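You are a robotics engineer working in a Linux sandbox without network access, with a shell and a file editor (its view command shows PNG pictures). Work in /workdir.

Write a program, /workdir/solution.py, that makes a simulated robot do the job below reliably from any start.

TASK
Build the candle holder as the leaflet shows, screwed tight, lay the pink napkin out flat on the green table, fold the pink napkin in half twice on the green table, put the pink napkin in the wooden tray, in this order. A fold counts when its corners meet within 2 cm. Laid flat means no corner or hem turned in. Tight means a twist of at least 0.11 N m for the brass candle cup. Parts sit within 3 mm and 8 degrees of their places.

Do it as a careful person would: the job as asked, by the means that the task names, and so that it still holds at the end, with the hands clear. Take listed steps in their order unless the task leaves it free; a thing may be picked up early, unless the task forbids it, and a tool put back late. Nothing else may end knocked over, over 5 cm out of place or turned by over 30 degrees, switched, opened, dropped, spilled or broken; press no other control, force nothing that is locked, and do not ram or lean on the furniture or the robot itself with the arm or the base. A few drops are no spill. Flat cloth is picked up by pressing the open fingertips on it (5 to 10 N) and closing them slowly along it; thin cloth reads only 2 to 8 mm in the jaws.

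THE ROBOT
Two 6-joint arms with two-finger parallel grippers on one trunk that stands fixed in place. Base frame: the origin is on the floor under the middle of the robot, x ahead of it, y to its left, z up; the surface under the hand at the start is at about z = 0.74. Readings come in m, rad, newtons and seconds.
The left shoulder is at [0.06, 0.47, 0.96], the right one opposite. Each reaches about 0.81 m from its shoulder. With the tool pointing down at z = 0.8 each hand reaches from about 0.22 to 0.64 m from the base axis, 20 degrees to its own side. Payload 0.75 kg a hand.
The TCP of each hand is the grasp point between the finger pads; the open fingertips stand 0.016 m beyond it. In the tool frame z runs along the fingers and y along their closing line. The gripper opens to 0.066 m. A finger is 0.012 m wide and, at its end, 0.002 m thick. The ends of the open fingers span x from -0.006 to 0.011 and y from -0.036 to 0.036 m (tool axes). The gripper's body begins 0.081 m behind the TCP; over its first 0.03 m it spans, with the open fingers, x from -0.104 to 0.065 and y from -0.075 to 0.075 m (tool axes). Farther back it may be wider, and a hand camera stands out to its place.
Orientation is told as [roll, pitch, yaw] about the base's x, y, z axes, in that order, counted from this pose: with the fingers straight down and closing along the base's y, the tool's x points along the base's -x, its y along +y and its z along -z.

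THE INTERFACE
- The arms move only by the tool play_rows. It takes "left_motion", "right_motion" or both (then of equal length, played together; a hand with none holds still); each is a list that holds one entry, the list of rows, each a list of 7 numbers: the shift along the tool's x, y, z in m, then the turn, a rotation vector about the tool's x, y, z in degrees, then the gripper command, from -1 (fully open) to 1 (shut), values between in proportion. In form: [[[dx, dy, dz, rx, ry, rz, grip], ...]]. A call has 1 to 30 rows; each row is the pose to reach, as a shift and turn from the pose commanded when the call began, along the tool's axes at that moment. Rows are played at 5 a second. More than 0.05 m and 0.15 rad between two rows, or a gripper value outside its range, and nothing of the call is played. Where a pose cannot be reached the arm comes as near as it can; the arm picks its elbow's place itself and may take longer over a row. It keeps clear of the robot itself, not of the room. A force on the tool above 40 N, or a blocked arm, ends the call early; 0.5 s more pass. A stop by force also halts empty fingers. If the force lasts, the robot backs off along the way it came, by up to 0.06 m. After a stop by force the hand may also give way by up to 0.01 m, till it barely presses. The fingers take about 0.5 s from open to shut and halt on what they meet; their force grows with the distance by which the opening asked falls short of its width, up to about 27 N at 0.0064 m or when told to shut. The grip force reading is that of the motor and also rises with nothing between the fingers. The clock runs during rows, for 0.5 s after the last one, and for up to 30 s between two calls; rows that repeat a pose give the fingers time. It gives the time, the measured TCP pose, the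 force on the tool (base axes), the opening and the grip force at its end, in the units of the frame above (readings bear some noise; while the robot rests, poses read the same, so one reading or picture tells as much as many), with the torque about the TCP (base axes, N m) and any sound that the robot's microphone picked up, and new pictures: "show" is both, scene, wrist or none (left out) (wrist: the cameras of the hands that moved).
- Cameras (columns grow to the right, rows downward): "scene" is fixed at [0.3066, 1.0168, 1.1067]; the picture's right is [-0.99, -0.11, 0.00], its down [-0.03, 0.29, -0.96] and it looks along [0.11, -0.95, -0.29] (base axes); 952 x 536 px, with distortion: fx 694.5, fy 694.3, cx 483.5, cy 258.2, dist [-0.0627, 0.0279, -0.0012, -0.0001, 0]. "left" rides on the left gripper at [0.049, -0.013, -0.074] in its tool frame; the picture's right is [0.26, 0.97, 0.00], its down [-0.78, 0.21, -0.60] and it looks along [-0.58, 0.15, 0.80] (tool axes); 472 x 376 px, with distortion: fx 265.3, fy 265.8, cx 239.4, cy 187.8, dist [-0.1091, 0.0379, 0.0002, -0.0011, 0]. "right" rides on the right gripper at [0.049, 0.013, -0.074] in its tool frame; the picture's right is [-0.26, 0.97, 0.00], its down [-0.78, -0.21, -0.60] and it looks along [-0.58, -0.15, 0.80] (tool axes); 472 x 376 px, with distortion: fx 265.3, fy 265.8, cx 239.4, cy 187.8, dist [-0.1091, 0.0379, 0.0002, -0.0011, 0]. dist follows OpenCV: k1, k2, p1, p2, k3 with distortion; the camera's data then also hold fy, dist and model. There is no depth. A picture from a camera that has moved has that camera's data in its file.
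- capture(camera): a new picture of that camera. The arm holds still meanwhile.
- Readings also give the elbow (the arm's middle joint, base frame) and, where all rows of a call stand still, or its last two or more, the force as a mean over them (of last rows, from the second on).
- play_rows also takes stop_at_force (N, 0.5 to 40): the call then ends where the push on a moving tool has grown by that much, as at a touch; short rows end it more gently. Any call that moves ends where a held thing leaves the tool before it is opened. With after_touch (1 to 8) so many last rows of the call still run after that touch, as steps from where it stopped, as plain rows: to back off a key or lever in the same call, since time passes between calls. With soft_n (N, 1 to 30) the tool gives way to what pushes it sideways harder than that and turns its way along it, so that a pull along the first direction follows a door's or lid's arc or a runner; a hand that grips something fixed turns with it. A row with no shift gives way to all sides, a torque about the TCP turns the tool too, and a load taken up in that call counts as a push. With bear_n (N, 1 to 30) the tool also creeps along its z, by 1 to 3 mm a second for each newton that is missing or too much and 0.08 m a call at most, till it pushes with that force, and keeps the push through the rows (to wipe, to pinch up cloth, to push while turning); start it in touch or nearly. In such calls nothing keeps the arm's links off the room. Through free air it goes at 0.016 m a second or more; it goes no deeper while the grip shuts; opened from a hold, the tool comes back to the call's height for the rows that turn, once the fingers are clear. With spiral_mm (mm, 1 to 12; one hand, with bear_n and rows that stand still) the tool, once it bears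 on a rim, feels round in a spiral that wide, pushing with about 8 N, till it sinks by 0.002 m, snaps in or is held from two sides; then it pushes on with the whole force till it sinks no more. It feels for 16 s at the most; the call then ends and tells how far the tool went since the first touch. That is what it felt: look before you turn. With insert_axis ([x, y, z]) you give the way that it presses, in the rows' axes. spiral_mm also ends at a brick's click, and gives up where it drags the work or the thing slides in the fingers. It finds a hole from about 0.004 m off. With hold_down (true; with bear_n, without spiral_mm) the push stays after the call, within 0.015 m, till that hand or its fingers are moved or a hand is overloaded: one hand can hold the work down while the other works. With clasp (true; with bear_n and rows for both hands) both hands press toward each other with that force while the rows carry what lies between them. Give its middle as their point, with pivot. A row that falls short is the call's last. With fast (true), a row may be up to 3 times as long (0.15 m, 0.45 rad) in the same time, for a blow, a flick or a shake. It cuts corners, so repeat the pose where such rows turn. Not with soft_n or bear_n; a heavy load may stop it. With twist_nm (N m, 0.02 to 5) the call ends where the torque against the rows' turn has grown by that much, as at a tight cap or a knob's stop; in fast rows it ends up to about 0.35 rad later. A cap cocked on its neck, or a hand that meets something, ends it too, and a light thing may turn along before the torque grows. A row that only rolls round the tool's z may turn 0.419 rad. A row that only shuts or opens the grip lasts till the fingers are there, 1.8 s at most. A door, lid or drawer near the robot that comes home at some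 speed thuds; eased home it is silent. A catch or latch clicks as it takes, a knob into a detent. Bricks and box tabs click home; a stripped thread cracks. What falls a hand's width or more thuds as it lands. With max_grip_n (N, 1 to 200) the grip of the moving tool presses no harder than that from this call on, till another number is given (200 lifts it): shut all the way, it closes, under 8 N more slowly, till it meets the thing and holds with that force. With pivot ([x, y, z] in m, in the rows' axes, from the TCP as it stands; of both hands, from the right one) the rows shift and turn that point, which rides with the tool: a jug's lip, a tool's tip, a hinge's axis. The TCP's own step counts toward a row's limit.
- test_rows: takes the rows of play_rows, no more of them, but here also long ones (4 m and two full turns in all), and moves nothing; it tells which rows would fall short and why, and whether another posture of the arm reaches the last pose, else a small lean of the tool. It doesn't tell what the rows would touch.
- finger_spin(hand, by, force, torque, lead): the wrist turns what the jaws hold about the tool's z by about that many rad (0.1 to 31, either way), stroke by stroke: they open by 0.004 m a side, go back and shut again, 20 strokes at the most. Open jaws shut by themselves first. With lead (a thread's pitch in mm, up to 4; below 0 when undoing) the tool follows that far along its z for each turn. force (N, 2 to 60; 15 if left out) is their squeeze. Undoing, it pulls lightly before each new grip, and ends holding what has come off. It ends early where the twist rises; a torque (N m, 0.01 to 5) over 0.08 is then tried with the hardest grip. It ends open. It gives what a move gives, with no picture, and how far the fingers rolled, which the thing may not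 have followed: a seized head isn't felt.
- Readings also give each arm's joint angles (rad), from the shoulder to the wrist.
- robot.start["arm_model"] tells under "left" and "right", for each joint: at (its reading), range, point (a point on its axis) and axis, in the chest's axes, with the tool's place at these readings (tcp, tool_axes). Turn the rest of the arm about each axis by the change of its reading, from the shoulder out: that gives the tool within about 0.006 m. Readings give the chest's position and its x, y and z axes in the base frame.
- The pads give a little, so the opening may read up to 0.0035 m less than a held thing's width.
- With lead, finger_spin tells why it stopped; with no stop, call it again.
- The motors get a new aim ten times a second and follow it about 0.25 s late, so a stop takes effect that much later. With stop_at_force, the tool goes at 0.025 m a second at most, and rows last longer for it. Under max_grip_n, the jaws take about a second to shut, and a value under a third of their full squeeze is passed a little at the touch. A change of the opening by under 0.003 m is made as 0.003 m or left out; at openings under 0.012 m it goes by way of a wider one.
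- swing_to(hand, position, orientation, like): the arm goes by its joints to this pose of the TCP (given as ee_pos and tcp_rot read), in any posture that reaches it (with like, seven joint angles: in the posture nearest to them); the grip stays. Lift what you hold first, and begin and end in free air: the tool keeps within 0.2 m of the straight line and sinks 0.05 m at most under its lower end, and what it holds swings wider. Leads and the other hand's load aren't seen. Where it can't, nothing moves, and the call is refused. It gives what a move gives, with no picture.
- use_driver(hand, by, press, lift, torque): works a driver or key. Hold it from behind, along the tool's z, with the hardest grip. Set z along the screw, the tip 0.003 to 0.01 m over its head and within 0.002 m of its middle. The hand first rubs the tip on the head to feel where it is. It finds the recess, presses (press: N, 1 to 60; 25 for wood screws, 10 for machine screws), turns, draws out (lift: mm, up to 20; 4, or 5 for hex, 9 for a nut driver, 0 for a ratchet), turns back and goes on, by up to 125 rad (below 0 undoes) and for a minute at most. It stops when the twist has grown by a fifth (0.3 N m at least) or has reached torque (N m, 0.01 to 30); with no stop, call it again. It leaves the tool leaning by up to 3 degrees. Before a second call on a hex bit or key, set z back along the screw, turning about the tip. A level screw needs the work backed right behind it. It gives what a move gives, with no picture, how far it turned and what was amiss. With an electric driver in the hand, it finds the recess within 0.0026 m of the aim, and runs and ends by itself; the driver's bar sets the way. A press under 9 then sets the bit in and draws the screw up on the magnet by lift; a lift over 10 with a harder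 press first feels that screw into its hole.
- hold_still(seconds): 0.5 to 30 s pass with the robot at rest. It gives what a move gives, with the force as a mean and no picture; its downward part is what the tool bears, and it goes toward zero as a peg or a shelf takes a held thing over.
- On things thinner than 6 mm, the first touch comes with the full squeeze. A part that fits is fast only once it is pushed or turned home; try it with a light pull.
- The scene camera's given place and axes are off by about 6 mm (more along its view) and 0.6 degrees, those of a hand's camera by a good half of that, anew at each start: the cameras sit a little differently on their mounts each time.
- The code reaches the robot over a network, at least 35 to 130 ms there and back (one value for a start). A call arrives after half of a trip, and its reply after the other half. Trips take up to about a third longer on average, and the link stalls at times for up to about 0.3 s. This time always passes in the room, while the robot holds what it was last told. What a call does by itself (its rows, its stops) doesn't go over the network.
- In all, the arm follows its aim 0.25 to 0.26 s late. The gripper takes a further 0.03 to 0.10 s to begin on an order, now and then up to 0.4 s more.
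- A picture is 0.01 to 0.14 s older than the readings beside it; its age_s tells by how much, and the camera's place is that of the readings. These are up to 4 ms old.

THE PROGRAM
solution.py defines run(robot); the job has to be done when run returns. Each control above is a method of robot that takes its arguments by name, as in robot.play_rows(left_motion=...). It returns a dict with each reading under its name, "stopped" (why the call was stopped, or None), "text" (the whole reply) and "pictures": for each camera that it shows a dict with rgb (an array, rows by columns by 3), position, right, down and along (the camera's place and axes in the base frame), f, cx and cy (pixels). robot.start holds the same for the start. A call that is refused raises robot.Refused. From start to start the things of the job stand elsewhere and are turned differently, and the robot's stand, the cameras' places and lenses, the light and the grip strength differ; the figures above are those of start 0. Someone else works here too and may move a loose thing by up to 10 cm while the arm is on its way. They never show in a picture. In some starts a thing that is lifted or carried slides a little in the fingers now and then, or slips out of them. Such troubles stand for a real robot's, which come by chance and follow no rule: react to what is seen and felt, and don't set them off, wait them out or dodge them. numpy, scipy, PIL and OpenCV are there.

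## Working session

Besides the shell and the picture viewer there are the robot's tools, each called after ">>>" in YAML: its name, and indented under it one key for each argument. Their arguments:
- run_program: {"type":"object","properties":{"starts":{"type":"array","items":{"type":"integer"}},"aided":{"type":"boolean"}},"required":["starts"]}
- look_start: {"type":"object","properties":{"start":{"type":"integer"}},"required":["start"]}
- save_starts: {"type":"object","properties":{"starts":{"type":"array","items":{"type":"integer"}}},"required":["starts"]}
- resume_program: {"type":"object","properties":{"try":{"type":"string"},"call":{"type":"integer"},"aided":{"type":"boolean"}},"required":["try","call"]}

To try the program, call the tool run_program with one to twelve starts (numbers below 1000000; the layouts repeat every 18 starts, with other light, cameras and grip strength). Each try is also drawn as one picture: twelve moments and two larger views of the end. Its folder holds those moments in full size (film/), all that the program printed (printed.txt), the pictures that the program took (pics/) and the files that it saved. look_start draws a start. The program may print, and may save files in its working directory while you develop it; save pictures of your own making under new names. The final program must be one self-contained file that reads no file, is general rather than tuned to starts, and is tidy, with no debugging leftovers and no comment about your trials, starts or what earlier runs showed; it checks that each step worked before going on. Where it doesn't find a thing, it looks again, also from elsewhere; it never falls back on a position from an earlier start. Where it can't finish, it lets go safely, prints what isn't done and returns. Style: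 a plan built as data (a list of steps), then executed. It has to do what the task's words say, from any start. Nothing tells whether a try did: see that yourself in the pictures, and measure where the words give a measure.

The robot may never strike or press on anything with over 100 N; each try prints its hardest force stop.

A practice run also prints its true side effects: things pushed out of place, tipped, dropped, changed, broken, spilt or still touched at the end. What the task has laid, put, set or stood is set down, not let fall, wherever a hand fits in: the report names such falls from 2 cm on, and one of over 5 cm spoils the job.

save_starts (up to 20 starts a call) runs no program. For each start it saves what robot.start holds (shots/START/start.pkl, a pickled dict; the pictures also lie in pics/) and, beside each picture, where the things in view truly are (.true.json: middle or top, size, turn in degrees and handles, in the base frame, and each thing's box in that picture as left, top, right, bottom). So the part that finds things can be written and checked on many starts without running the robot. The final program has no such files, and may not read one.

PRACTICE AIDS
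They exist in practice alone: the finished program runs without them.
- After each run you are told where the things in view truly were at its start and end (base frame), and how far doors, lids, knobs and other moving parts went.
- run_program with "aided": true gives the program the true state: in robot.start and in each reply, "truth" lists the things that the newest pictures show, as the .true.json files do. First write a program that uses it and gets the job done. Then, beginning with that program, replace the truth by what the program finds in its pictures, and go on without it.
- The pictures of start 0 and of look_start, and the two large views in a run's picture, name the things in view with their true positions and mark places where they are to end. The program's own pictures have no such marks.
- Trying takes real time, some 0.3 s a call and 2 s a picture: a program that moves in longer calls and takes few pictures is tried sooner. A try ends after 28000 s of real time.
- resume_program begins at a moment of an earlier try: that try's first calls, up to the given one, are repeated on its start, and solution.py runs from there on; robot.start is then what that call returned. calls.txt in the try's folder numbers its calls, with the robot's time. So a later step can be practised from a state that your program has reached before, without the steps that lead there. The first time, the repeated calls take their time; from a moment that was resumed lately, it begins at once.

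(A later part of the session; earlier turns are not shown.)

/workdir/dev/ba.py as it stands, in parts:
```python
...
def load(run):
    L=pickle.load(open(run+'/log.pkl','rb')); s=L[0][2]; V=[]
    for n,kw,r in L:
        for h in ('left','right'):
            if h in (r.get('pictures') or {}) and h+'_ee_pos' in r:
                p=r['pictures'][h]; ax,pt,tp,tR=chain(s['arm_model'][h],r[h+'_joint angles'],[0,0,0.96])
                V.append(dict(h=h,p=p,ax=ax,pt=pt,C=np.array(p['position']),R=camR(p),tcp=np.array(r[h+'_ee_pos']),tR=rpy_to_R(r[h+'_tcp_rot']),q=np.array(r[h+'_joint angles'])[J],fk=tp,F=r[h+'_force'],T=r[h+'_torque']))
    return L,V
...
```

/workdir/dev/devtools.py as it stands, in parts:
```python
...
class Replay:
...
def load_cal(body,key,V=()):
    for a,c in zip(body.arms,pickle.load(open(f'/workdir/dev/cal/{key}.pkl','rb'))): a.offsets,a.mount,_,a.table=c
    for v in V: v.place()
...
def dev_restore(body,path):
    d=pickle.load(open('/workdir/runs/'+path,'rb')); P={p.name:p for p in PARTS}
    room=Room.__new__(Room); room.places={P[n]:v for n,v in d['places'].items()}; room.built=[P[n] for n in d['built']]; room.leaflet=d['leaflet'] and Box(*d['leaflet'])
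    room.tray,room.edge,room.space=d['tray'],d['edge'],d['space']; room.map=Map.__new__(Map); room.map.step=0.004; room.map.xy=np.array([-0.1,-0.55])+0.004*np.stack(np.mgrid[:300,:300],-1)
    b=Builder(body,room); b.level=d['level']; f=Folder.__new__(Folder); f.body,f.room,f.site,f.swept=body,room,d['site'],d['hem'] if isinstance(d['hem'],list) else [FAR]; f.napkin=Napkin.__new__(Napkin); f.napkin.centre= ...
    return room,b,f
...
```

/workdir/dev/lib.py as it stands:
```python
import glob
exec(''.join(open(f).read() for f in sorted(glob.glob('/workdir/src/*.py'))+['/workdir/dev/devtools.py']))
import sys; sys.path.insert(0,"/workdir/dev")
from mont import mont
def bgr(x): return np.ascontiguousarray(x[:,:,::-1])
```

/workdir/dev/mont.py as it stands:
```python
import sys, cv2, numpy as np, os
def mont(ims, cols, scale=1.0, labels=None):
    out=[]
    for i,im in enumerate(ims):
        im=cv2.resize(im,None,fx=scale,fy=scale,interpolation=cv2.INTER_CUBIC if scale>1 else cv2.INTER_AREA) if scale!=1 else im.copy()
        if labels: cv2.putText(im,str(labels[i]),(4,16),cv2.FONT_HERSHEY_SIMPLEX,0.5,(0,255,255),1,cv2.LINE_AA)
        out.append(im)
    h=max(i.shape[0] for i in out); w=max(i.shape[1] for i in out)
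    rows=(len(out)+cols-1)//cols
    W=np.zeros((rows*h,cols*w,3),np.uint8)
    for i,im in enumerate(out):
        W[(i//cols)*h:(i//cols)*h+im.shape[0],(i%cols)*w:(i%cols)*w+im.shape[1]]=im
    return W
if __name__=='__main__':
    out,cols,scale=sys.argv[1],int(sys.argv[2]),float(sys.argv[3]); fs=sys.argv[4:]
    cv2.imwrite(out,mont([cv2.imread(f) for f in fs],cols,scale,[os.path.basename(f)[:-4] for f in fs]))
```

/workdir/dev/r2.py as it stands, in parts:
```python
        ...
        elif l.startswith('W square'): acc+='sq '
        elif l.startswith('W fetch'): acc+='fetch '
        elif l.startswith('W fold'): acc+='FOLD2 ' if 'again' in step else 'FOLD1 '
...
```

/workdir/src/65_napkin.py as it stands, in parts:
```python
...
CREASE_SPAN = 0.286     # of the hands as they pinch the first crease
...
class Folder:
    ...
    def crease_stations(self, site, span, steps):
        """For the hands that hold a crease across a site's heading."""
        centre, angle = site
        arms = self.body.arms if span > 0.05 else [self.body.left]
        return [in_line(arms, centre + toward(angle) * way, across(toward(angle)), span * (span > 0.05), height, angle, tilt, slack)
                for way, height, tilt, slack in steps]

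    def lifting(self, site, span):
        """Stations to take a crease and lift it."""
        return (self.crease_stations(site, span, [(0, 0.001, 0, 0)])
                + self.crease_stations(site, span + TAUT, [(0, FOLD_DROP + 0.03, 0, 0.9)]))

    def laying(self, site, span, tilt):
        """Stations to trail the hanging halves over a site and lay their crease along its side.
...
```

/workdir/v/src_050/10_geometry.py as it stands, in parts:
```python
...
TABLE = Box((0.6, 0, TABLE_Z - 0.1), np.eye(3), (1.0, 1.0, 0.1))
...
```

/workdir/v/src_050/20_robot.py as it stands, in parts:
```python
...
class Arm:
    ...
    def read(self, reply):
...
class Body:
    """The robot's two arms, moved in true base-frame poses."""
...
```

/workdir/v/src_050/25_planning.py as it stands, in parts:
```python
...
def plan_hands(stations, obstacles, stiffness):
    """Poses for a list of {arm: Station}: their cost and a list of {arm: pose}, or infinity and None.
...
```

```bash
cd /workdir; sed -i "s/        elif l.startswith('W fetch')/        elif l.startswith('W stroke'): acc+='stroke '\n        elif l.startswith('W stretch'): acc+='stretch '\n        elif l.startswith('W fetch')/; s/replace(' ','')} \"/replace(' ','')} \"+'OVER '*('over' in l)/" dev/r2.py; python3 dev/r2.py 050; python3 dev/f2.py 050
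```

```text
050_start1
   43 sw-1 L298 t0.7 [37,34] F12/16 w2.1/2.1 -> A0.99 322/312/312/296 m4/9/2/6
   55 sq -> A0.99 323/312/313/299 m3/8/1/9
   67 sq -> A0.99 313/312/314/312 m3/8/1/9
   88 FOLD1 F16/15 w2.1/2.1 -> A0.51 169/328 m4/7/4/5 gap 9
   112 FOLD2 F6 w1.8 -> A0.27 209/179 m2/5/3/4 gap 76
   115 ! -> A0.27 141/150/198/130 m2/5/2/3
   139 sw1 L369 t0.1 [31,31] F20/13 w7.8/3.0 LOST -> A0.21 151/161/74/146 m32/24/36/23
   164 sw-1 L263 t0.2 [55,55] F17/12 w2.1/1.5 -> A0.59 292/171/311/210 m2/8/10/9
   189 sw1 L322 t-1.7 [31,31] F13/12 w2.4/1.8 -> A1.00 317/308/316/313 m4/6/5/6
   210 FOLD1 F14/15 w2.4/2.1 -> A0.50 166/326 m5/6/4/0 gap 5
   230 FOLD2 F15 w2.7 -> A0.26 172/169 m3/2/19/1 gap 38
   233 ! -> A0.26 154/151/153/166 m4/2/19/0
   260 sw1 L340 t0.2 [31,55] r28 r21 F16/14 w1.8/11.4 -> A0.34 184/143/167/198 m7/3/37/12
   272 stretch -> A0.38 189/155/179/213 m8/23/21/13
   294 sw-1 L358 t0.4 [55,31] F16/17 w2.1/1.8 -> A0.41 245/283/201/114 m59/69/22/47
   316 sw-1 L324 t-0.0 [37,55] F17/14 w2.4/1.8 -> A0.52 307/302/72/255 m64/48/32/8
050_start4
   43 sw-1 L316 t0.5 [31,34] F11/9 w2.0/2.2 -> A0.99 311/314/316/308 m3/7/1/9
   53 sq -> A1.00 315/318/315/311 m3/6/1/6
   75 FOLD1 F17/9 w1.8/2.0 -> A0.49 161/329 m6/6/1/7 gap 5
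   95 FOLD2 F9 w1.8 -> A0.28 207/182 m14/18/5/23 gap 101
   98 ! -> A0.28 196/159/153/138 m14/10/4/24
   110 stretch -> A0.31 159/183/159/145 m47/1/16/3
   135 sw1 L287 t0.4 [31,34] r23 F10/10 w2.5/2.0 -> A0.45 223/145/161/234 m20/0/39/8
   160 sw-1 L302 t0.9 [31,31] F9/14 w3.4/1.7 -> A0.61 153/330/297/172 m10/18/3/10
   184 sw1 L324 t0.9 [31,31] r20 F15/11 w2.2/2.2 -> A0.99 289/310/300/321 m22/7/12/7
   194 stroke -> A0.99 291/319/312/304 m22/7/11/5
   217 sw-1 L336 t-0.0 [55,31] F10/20 w1.8/2.0 -> A0.96 302/270/315/300 m14/7/10/7
   229 sq -> A0.93 306/274/312/301 m1/5/12/6
   241 sq -> A0.92 303/275/312/301 m3/5/18/6
   251 stroke -> A0.92 306/275/306/310 m2/4/8/6
   261 sq -> A0.93 302/276/312/312 m4/5/13/6
   272 sq -> A0.96 312/286/311/311 m7/8/9/5
   295 sw-1 L321 t1.6 [31,31] OVER F11/10 w2.0/2.0 -> A0.79 245/285/274/269 m23/5/9/5
   320 sw-1 L295 t-0.0 [49,31] F11/13 w1.8/1.8 -> A0.71 281/286/297/207 m17/4/9/3
   343 sw-1 L299 t0.1 [37,40] F13/13 w2.1/1.5 -> A0.76 297/282/320/210 m17/5/8/4
050_start10
   36 stretch -> A0.41 199/113/197/265 m2/9/43/46
   61 sw-1 L293 t0.2 [31,31] F13/10 w2.0/2.0 -> A0.97 310/279/307/303 m32/10/1/1
   71 stroke -> A0.97 322/275/304/311 m24/6/1/11
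   96 sw1 L316 t-0.1 [31,31] F9/13 w1.7/1.7 -> A0.99 310/306/312/308 m10/9/1/7
   108 sq -> A0.99 305/314/314/311 m10/7/2/7
   129 FOLD1 F11/12 w2.3/2.0 -> A0.50 162/330 m3/6/5/5 gap 22
   151 FOLD2 F12/15 w4.1/4.1 -> A0.26 171/164 m2/13/4/2 gap 23
   180 TRAY r24 F13 w3.8 -> A0.24 163/165 m15/3/3/4 gap 19
050_start11
   33 stretch -> A0.40 165/267/191/108 m20/4/15/3
   55 sw-1 L321 t0.2 [34,34] F11/15 w2.3/2.7 -> A0.80 322/318/268/236 m7/1/4/7
   81 sw-1 L326 t-0.0 [34,31] r35 r23 F10/18 w2.3/1.9 -> A1.03 323/322/322/311 m2/1/2/4
   103 FOLD1 F12/15 w1.9/1.9 -> A0.53 171/332 m7/7/0/10 gap 8
   106 ! -> A0.53 164/315/156/309 m7/7/2/10
   131 sw1 L321 t0.1 [31,31] F9/15 w2.3/10.3 -> A1.04 317/312/313/320 m6/5/21/7
   141 stroke -> A1.04 320/319/323/311 m5/3/2/6
   163 FOLD1 F14/14 w1.9/2.3 -> A0.52 171/329 m8/8/3/7 gap 4
   183 FOLD2 F9 w2.7 -> A0.25 165/173 m5/5/6/3 gap 27
   186 ! -> A0.25 156/150/150/169 m6/5/5/3
   212 sw1 L334 t0.1 [31,31] F11/19 w2.3/4.2 -> A0.48 190/176/281/239 m91/14/19/1
   239 sw-1 L313 t0.9 [46,43] r22 F16/21 w2.3/1.5 -> A0.98 304/305/310/312 m0/11/1/11
   261 FOLD1 F11/20 w1.9/1.9 -> A0.52 170/328 m8/3/12/6 gap 17
   282 FOLD2 F11 w1.9 -> A0.24 153/191 m14/4/17/13 gap 65
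   285 ! -> A0.24 141/146/151/152 m16/4/18/13
   310 sw1 L307 t0.2 [34,46] F12/13 w1.9/2.3 LOST -> A0.33 155/149/255/191 m17/1/3/0
   332 sw-1 L311 t-0.7 [31,31] F12/18 w1.9/1.9 -> A0.37 174/235/268/91 m5/28/9/19
050_start15
   48 sw-1 L280 t-1.0 [31,55] F11/10 w1.9/2.3 -> A0.84 320/210/262/312 m7/6/3/3
   73 sw1 L314 t-0.6 [31,34] F10/9 w2.3/1.9 -> A0.92 300/282/309/318 m2/1/3/14
   85 sq -> A0.93 297/302/311/321 m2/1/5/10
   95 sq -> A0.95 306/304/313/317 m0/3/4/14
   107 sq -> A0.97 309/316/313/319 m2/3/5/11
   128 FOLD1 F9/16 w4.2/1.5 -> A0.50 166/327 m4/5/4/4 gap 20
   149 FOLD2 F10 w1.9 -> A0.23 194/169 m14/32/2/38 gap 48
   152 ! -> A0.23 183/115/118/138 m15/25/3/45
   179 sw1 L258 t0.3 [55,43] F10/10 w3.0/1.9 LOST -> A0.28 158/161/169/133 m50/1/25/27
   201 sw-1 L259 t0.5 [55,31] F12/10 w1.5/3.0 -> A0.29 61/218/176/185 m99/27/4/37
   226 sw1 L320 t0.1 [37,31] r38 r30 F9/12 w3.4/2.3 -> A0.39 138/147/218/305 m3/38/10/24
   249 sw-1 L292 t-0.7 [40,31] F12/11 w2.7/1.9 -> A0.77 312/258/309/229 m17/3/4/0
   272 sw-1 L329 t1.6 [31,46] F9/10 w1.9/1.5 -> A0.96 311/311/292/308 m6/7/3/5
   284 sq -> A0.99 315/315/306/313 m5/5/3/4
   305 FOLD1 F13/10 w1.9/2.3 -> A0.52 165/331 m6/5/3/6 gap 2
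050_start22
   43 sw-1 L318 t0.4 [31,34] F9/13 w2.0/1.7 -> A0.98 308/318/313/310 m2/7/2/9
   53 sq -> A1.00 313/320/314/314 m3/5/1/9
   77 FOLD1 F3/10 w1.7/2.0 -> A0.50 161/331 m4/6/0/9 gap 3
   98 FOLD2 F9 w2.2 -> A0.21 162/160 m0/6/6/3 gap 41
   101 ! -> A0.22 148/160/147/124 m0/6/5/4
   128 sw1 L286 t0.0 [31,43] r32 F17/11 w1.7/1.7 -> A0.35 169/113/237/180 m3/27/16/22
   158 sw-1 L322 t-0.8 [31,55] F9/14 w2.5/2.8 -> A0.49 252/142/198/294 m37/1/3/7
   180 sw1 L300 t-0.8 [40,34] F10/15 w2.0/2.2 -> A0.88 298/279/312/309 m14/3/7/9
   202 sw1 L316 t0.1 [31,34] F14/16 w2.0/2.0 -> A0.99 311/311/312/320 m7/4/8/6
   219 FOLD1 F8/11 w2.2/12.0 ! -> A0.95 320/325 m5/2/11/5 gap 315
   222 ! -> A0.95 308/313/291/311 m5/1/9/4
   246 sw-1 L322 t0.0 [31,31] r20 F9/12 w2.0/2.0 -> A1.00 311/313/318/314 m9/6/3/6
   268 FOLD1 F8/18 w2.2/2.0 -> A0.51 163/339 m9/1/29/5 gap 38
   292 FOLD2 F4 w2.0 -> A0.21 187/149 m13/8/23/19 gap 61
   295 ! -> A0.21 149/129/169/101 m14/19/23/20
   317 sw1 L321 t-0.4 [40,55] F18/14 w1.7/1.7 -> A0.58 273/274/177/158 m9/23/14/3
   342 sw-1 L280 t0.6 [31,34] F13/14 w2.2/2.0 -> A0.87 304/259/308/274 m5/18/9/22
050_start29
   33 stretch -> A0.39 181/220/187/110 m63/0/26/2
   55 sw-1 L313 t0.3 [31,31] F13/14 w2.1/3.3 -> A0.82 316/314/227/291 m8/0/2/9
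   77 sw1 L303 t-0.3 [31,31] F10/12 w2.1/2.1 -> A0.99 315/309/311/314 m3/5/5/6
   99 FOLD1 F10/13 w2.1/2.1 -> A0.51 167/327 m4/2/6/0 gap 4
   120 FOLD2 F10 w2.7 -> A0.25 167/168 m5/4/4/8 gap 37
   123 ! -> A0.25 152/149/154/165 m5/3/2/10
   142 sw1 L328 t0.0 [31,34] r22 F13/8 w3.6/0.0 ! -> A0.25 150/155/154/143 m6/19/6/11
   167 sw1 L308 t0.1 [31,31] r34 F17/12 w2.1/10.5 -> A0.28 177/119/194/166 m3/5/12/0
   192 sw-1 L335 t0.8 [40,46] F8/10 w1.8/2.1 -> A0.56 205/293/230/216 m15/14/11/20
   214 sw1 L290 t0.2 [31,34] F14/14 w2.7/3.6 -> A0.81 259/296/275/284 m9/3/11/13
   239 sw-1 L303 t-0.1 [37,34] F17/16 w2.1/2.1 -> A0.92 294/317/317/284 m12/5/1/1
   251 sq -> A0.92 297/312/315/293 m8/4/1/4
   263 sq -> A0.94 303/315/314/295 m13/3/3/1
   275 sq -> A0.93 300/312/316/294 m11/3/3/5
   285 stroke -> A0.93 305/312/316/290 m23/3/2/2
   307 sw1 L319 t-1.5 [31,31] F8/14 w1.8/2.1 -> A0.88 297/265/315/307 m5/6/12/5
   332 sw-1 L319 t1.6 [31,31] r18 F16/17 w2.1/2.1 -> A0.93 278/314/297/303 m7/5/3/10
   344 sq -> A0.90 283/305/293/303 m8/0/3/13
050_start33
   47 sw-1 L253 t-1.1 [31,55] F10/17 w2.4/2.0 -> A0.70 301/177/245/299 m10/10/2/22
   69 sw1 L301 t-0.2 [31,34] F17/14 w2.0/2.0 -> A0.99 308/301/313/320 m6/7/6/4
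   90 FOLD1 F14/11 w2.4/2.4 -> A0.52 167/330 m2/6/5/5 gap 7
   107 FOLD2 F13/12 w2.0/4.1 ! -> A0.50 168/320 m2/8/5/11 gap 9
   129 FOLD2 F17/10 w3.1/3.7 -> A0.28 186/172 m5/14/26/8 gap 33
   132 ! -> A0.28 156/146/181/145 m5/17/25/8
   158 sw1 L350 t-0.0 [31,55] F13/12 w1.7/4.1 -> A0.75 313/226/328/141 m7/11/5/1
   183 sw-1 L366 t1.3 [31,34] F11/11 w2.0/2.0 -> A0.70 305/302/171/262 m25/11/5/3
   205 sw-1 L322 t0.0 [34,31] F12/18 w2.0/3.7 -> A0.80 306/301/254/268 m5/28/5/0
   227 sw1 L308 t-0.2 [31,55] F16/14 w2.0/2.0 -> A0.99 314/304/307/314 m4/6/8/5
   248 FOLD1 F13/12 w2.0/2.0 -> A0.52 164/332 m8/2/5/8 gap 15
   267 FOLD2 F6/12 w1.7/3.4 ! -> A0.50 168/321 m11/3/2/2 gap 20
   284 FOLD2 F18/10 w2.4/3.7 ! -> A0.49 165/323 m10/3/19/4 gap 17
   303 FOLD2 F6/11 w2.0/3.7 ! -> A0.48 171/316 m11/3/22/6 gap 19
   320 FOLD2 F15/6 w1.7/2.7 ! -> A0.49 168/321 m10/5/8/8 gap 17
050_start40
   43 sw-1 L317 t0.5 [31,31] F10/12 w2.1/1.6 -> A0.94 313/277/307/314 m1/1/0/9
   53 sq -> A0.91 311/276/309/314 m1/5/1/4
   70 sw-1 L316 t-1.5 [31,31] F7/18 w2.1/0.0 ! -> A0.92 310/273/309/318 m3/3/1/7
   87 sw1 L315 t-1.7 [31,34] F8/14 w0.0/1.8 ! -> A0.93 308/285/296/314 m3/4/1/8
   109 sw1 L319 t-0.0 [31,34] F15/17 w1.8/1.8 -> A1.00 315/316/311/317 m3/3/6/5
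   130 FOLD1 F9/20 w1.6/1.8 -> A0.50 160/331 m2/5/4/5 gap 18
   153 FOLD2 r25 F11 w1.8 -> A0.24 212/169 m18/0/2/271 gap 66
   156 ! -> A0.24 181/103/123/149 m32/5/4/130
   184 sw1 L381 t-0.5 [31,31] F16/16 w1.6/1.6 -> A0.36 206/149/237/149 m24/1/26/17
   194 stretch -> A0.43 207/207/256/155 m13/1/20/19
   220 sw-1 L290 t0.2 [34,31] F9/12 w1.8/1.6 -> A0.76 289/196/308/306 m48/8/2/57
   245 sw1 L322 t-0.3 [31,34] F8/14 w1.6/1.8 -> A0.98 311/274/310/317 m22/5/2/6
   255 stroke -> A0.99 315/277/306/315 m17/6/6/5
   277 sw1 L338 t-0.1 [52,55] F10/11 w1.8/1.4 -> A0.99 312/308/295/308 m4/6/10/7
   289 sq -> A1.00 313/313/300/308 m3/6/5/7
   310 FOLD1 F12/8 w1.6/2.1 -> A0.52 165/332 m7/5/5/3 gap 9
   331 FOLD2 F10 w2.3 -> A0.25 167/169 m4/16/9/1 gap 33
   334 ! -> A0.25 150/149/159/158 m4/13/13/1
   359 sw1 L315 t0.1 [31,34] F12/16 w3.7/3.2 -> A0.23 157/101/145/172 m5/2/28/40
050_start51
   47 sw-1 L250 t-1.1 [31,55] F13/11 w1.9/1.9 -> A0.75 306/243/255/247 m5/7/3/1
   69 sw1 L322 t0.4 [31,31] F12/8 w1.9/1.9 -> A0.68 186/295/262/193 m9/14/72/3
   94 sw-1 L323 t1.0 [34,31] F11/9 w2.2/2.4 -> A0.92 311/306/273/258 m2/12/20/4
   118 sw-1 L330 t-1.7 [31,31] F13/9 w2.2/1.9 -> A0.97 296/299/306/295 m11/11/6/28
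   128 stroke -> A0.98 275/296/311/318 m15/12/7/30
   143 sw1 L294 t0.0 [31,55] F10/14 w0.0/1.9 ! -> A0.97 287/297/311/298 m12/12/4/30
   165 sw-1 L299 t0.0 [31,31] F12/8 w1.9/1.9 -> A0.97 283/297/306/316 m4/18/4/27
   175 stroke -> A0.98 291/292/307/304 m5/16/4/37
   190 sw1 L268 t-0.1 [31,34] F14/11 w0.0/1.6 ! -> A0.97 299/292/310/290 m7/16/5/27
   205 sw-1 L309 t0.7 [31,31] F3/3 w0.0/0.0 ! -> A0.97 297/293/308/291 m2/16/5/28
   227 sw1 L281 t-0.1 [34,34] F14/15 w1.4/1.6 -> A0.87 299/272/312/270 m6/12/5/50
   250 sw-1 L318 t1.5 [31,31] F16/8 w1.9/1.6 -> A0.80 298/271/281/308 m12/3/1/5
   272 sw1 L320 t-0.0 [31,40] F11/17 w2.4/3.2 -> A0.85 304/290/243/294 m13/3/56/2
   296 sw-1 L317 t0.3 [43,43] r21 F9/12 w2.2/2.2 -> A0.90 303/310/298/275 m21/12/9/6
   311 sw-1 L326 t-0.0 [55,37] F10/16 w0.0/2.2 ! -> A0.90 302/308/309/262 m16/13/8/6
   336 sw-1 L304 t1.6 [31,31] r25 F7/10 w1.9/1.9 -> A0.88 314/303/293/230 m2/17/9/11
050_start58
   43 sw-1 L317 t0.5 [31,34] F9/11 w2.0/2.1 -> A0.99 312/321/312/310 m1/5/1/10
   65 FOLD1 F9/14 w1.6/1.9 -> A0.50 164/327 m4/2/0/11 gap 3
   82 FOLD2 F8/16 w1.8/1.8 ! -> A0.50 164/327 m0/4/1/6 gap 6
   99 FOLD2 F10/11 w2.3/3.4 ! -> A0.49 168/327 m11/3/8/2 gap 6
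   121 FOLD2 F10/12 w2.7/1.9 -> A0.27 172/172 m17/9/10/11 gap 20
   124 ! -> A0.27 151/136/162/165 m16/8/11/11
   147 sw1 L345 t-0.2 [31,55] F12/9 w1.6/2.1 -> A0.56 223/262/264/187 m11/5/48/3
   172 sw-1 L279 t-0.5 [31,49] F10/18 w1.9/1.9 -> A0.94 306/238/325/304 m11/5/4/2
   195 sw-1 L330 t-1.6 [37,31] F16/16 w2.2/1.8 -> A0.99 311/313/279/314 m6/4/29/4
   205 stroke -> A1.00 309/318/288/311 m6/3/42/4
   227 sw-1 L326 t0.1 [31,34] F15/12 w1.9/1.8 -> A1.01 312/317/287/314 m5/5/30/4
   237 stroke -> A1.00 310/313/300/306 m6/4/26/5
   252 sw1 L348 t-0.0 [31,31] OVER F9/8 w1.9/0.0 ! -> A0.96 312/318/295/274 m7/6/24/5
   274 sw-1 L329 t0.1 [31,34] F8/12 w2.2/2.1 -> A1.00 311/315/288/312 m3/7/25/7
   284 stroke -> A1.00 312/313/298/306 m3/5/26/6
   308 sw-1 L322 t0.0 [34,34] r24 F13/12 w2.3/1.9 -> A1.01 317/317/297/307 m2/6/24/6
   318 stroke -> A1.01 312/313/299/308 m3/4/30/5
   343 sw1 L287 t-0.0 [31,31] OVER F7/8 w2.2/2.0 -> A0.87 273/297/263/317 m5/30/6/1
   365 sw1 L323 t0.1 [34,34] F13/10 w2.1/2.3 -> A0.98 302/318/284/316 m6/21/4/6
050_start69
   47 sw-1 L258 t1.0 [37,31] F10/11 w1.8/2.3 -> A0.70 309/294/213/238 m11/6/3/15
   72 sw-1 L304 t-0.0 [34,37] F16/9 w2.2/2.8 -> A0.75 313/304/242/230 m13/10/9/10
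   95 sw1 L350 t0.8 [31,31] F9/7 w2.2/1.9 -> A0.86 217/305/285/299 m0/1/0/4
   117 sw-1 L313 t0.6 [34,31] F16/9 w1.8/2.2 -> A0.90 309/309/302/267 m4/2/1/9
   140 sw-1 L314 t-1.6 [31,31] F14/14 w2.2/1.8 -> A0.99 300/316/311/311 m7/8/5/3
   152 sq -> A1.00 310/315/313/310 m6/7/4/2
   173 FOLD1 F10/12 w2.1/2.2 -> A0.51 164/329 m4/7/5/1 gap 6
   193 FOLD2 F14 w2.2 -> A0.25 174/165 m13/18/4/3 gap 26
   196 ! -> A0.25 151/158/152/137 m12/18/3/3
   219 sw1 L284 t0.1 [31,31] F11/12 w1.9/2.7 -> A0.32 139/220/119/192 m5/3/2/28
   241 sw-1 L289 t-0.3 [40,31] F9/14 w1.9/2.2 -> A0.57 186/275/300/209 m9/20/6/4
   258 sw1 L312 t-1.1 [34,37] F7/10 w2.1/0.0 ! -> A0.65 224/255/277/201 m13/10/13/1
   275 sw1 L282 t-1.0 [31,34] F13/7 w2.2/0.0 ! -> A0.63 224/247/249/205 m13/17/3/1
   298 sw1 L258 t-1.0 [34,31] F9/10 w12.9/2.2 -> A0.96 301/309/310/299 m5/1/8/13
050_start1 [0.0018] arm [158 158 163 160] hangz [1 1 1 1] along [ 15   4 -31  12] across [-19  -9  42 -15] z [3 2 2 2]
050_start1 [0.0027] arm [157 158 159 162] hangz [1 5 1 1] along [ 14   1 -23   8] across [-6 -4 -1 11] z [1 7 1 3]
050_start10 [0.0041, 0.0041] arm [155 156 158 148] hangz [14 19 14 19] along [ 5  8 -4 -8] across [  3   7   1 -10] z [ 9 16  1 10]
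050_start11 [0.0027] arm [163 160 159 160] hangz [1 5 1 1] along [ 13  -3 -11   1] across [  2   5 -11   4] z [1 8 1 2]
050_start11 [0.0019] arm [149 160 150 157] hangz [ 3  1 12  1] along [ 34  22 -31 -25] across [-12  17  -1  -4] z [14  6  2  0]
050_start15 [0.0019] arm [156 154 167 169] hangz [1 1 2 1] along [  7  53  15 -75] across [ 62  -9  20 -72] z [1 1 1 1]
050_start22 [0.0022] arm [163 166 155 155] hangz [2 1 1 1] along [  9  13 -24   2] across [ 10  10  -7 -12] z [2 1 4 4]
050_start22 [0.002] arm [155 176 147 162] hangz [0 1 6 1] along [ 47  38 -18 -68] across [ 13  37  13 -63] z [ 1 37  2  1]
050_start29 [0.0027] arm [164 162 158 160] hangz [1 5 1 1] along [ 8 -3 -9  4] across [-12 -12  21   2] z [2 5 1 2]
050_start33 [0.0031, 0.0037] arm [153 152 153 151] hangz [ 8 28  4  6] along [  7 -14   3   4] across [-8 19 -6 -5] z [2 1 1 2]
050_start4 [0.0018] arm [167 163 154 155] hangz [ 1 10 17  1] along [ 83  13 -20 -77] across [ -29   44   92 -107] z [ 1 19  1  1]
050_start40 [0.0018] arm [168 158 161 155] hangz [5 1 1 1] along [ 54  21   8 -83] across [-29   5  70 -47] z [ 8 32  2  1]
050_start40 [0.0023] arm [160 164 150 158] hangz [5 3 1 1] along [10  9 -9 -9] across [  3 -12  16  -8] z [8 9 1 1]
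050_start58 [0.0027, 0.0019] arm [157 151 139 141] hangz [11 37 14 17] along [13 -5 -6 -1] across [ 1 10 -5 -6] z [1 4 1 2]
050_start69 [0.0022] arm [165 161 157 158] hangz [1 1 1 5] along [ 11   7 -13  -5] across [-8 -4 -1 14] z [ 1  2  1 10]
```

```bash
cd /workdir; cat > dev/f8.py <<'E'
exec(open('/workdir/dev/lib.py').read())
d='runs/048_start4'
with open(f'{d}/log.pkl','rb') as fh: st=pickle.load(fh)[2]
body=Body(Replay(st)); load_cal(body,'4'); room,b,f=dev_restore(body,sorted(glob.glob(d+'/state*.pkl'))[-1][5:])
plan=lambda S,k=0.3:plan_hands(S,[TABLE],k)
XY=[(x,y) for x in (0.4,0.45,0.5) for y in (-0.1,-0.05,0,0.05,0.1)]
print('fold 1 laying'); print(XY)
for tilt in (0.55,0.25):
  for ang in (0.3,0.5,0.7,0.9,1.1,1.3,1.57):
    out=[]
    for x,y in XY:
        site=(np.array([x,y]),ang); cost,p=plan(f.lifting((np.array([0.43,0]),0),CREASE_SPAN)+f.laying(site,CREASE_SPAN,tilt),60); out.append(f'{cost:5.2f}' if p else '  -  ')
    print(tilt,ang,*out)
print('fold over')
for ang in (0,-0.3,-0.5,-0.7,-0.9,-1.1):
    out=[]
    for x,y in XY:
        site=(np.array([x,y]),ang)
        S=f.crease_stations(site,0.12,[(0.14,0.001,0,0),(0.1,0.08,0,0.6),(0,0.14,0.2,0.6),(-0.09,0.08,0.6,0.45),(-0.125,0.025,0.6,0.3)])
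        cost,p=plan(S,10); out.append(f'{cost:5.2f}' if p else '  -  ')
    print(ang,*out)
E
python3 dev/f8.py
```

```text
fold 1 laying
[(0.4, -0.1), (0.4, -0.05), (0.4, 0), (0.4, 0.05), (0.4, 0.1), (0.45, -0.1), (0.45, -0.05), (0.45, 0), (0.45, 0.05), (0.45, 0.1), (0.5, -0.1), (0.5, -0.05), (0.5, 0), (0.5, 0.05), (0.5, 0.1)]
0.55 0.3  0.20  0.13  0.13  0.15  0.20  0.11  0.11  0.15  0.21  0.32  0.25  0.21  0.25  0.33   -  
0.55 0.5   -     -    0.57  0.62  0.72  0.16  0.17  0.25  0.34   -    0.24  0.28  0.34   -     -  
0.55 0.7   -     -     -     -     -    0.20  0.28  0.37   -     -    0.30  0.38   -     -     -  
0.55 0.9   -     -     -     -     -     -     -     -     -     -    0.49   -     -     -     -  
0.55 1.1   -     -     -     -     -     -     -     -     -     -     -     -     -     -     -  
0.55 1.3   -     -     -     -     -     -     -     -     -     -     -     -     -     -     -  
0.55 1.57   -     -     -     -     -     -     -     -     -     -     -     -     -     -     -  
0.25 0.3  0.06  0.07  0.09  0.13  0.19  0.12  0.13  0.17  0.24  0.38  0.27  0.26  0.30  0.40   -  
0.25 0.5  0.10  0.13  0.14  0.22  0.35  0.15  0.20  0.28  0.40   -    0.26  0.31  0.41   -     -  
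0.25 0.7  0.18  0.19  0.25  0.40   -    0.22  0.31  0.42   -     -    0.33  0.43   -     -     -  
0.25 0.9   -    0.28  0.36   -     -    0.27  0.35   -     -     -    0.46   -     -     -     -  
0.25 1.1   -    0.36  0.49   -     -    0.41  0.49   -     -     -    0.70   -     -     -     -  
0.25 1.3   -     -    0.81   -     -     -    0.73   -     -     -     -     -     -     -     -  
0.25 1.57   -     -     -     -     -     -     -     -     -     -     -     -     -     -     -  
fold over
0   -     -     -     -     -     -     -     -     -     -     -     -     -     -     -  
-0.3   -     -     -     -     -     -     -     -     -     -     -     -     -     -     -  
-0.5   -     -     -     -     -     -     -     -     -     -     -     -     -     -     -  
-0.7   -     -     -     -     -     -     -     -     -     -     -     -     -     -     -  
-0.9   -     -     -     -     -     -     -     -     -     -     -     -     -     -     -  
-1.1   -     -     -     -     -     -     -     -     -     -     -     -     -     -     -  
```

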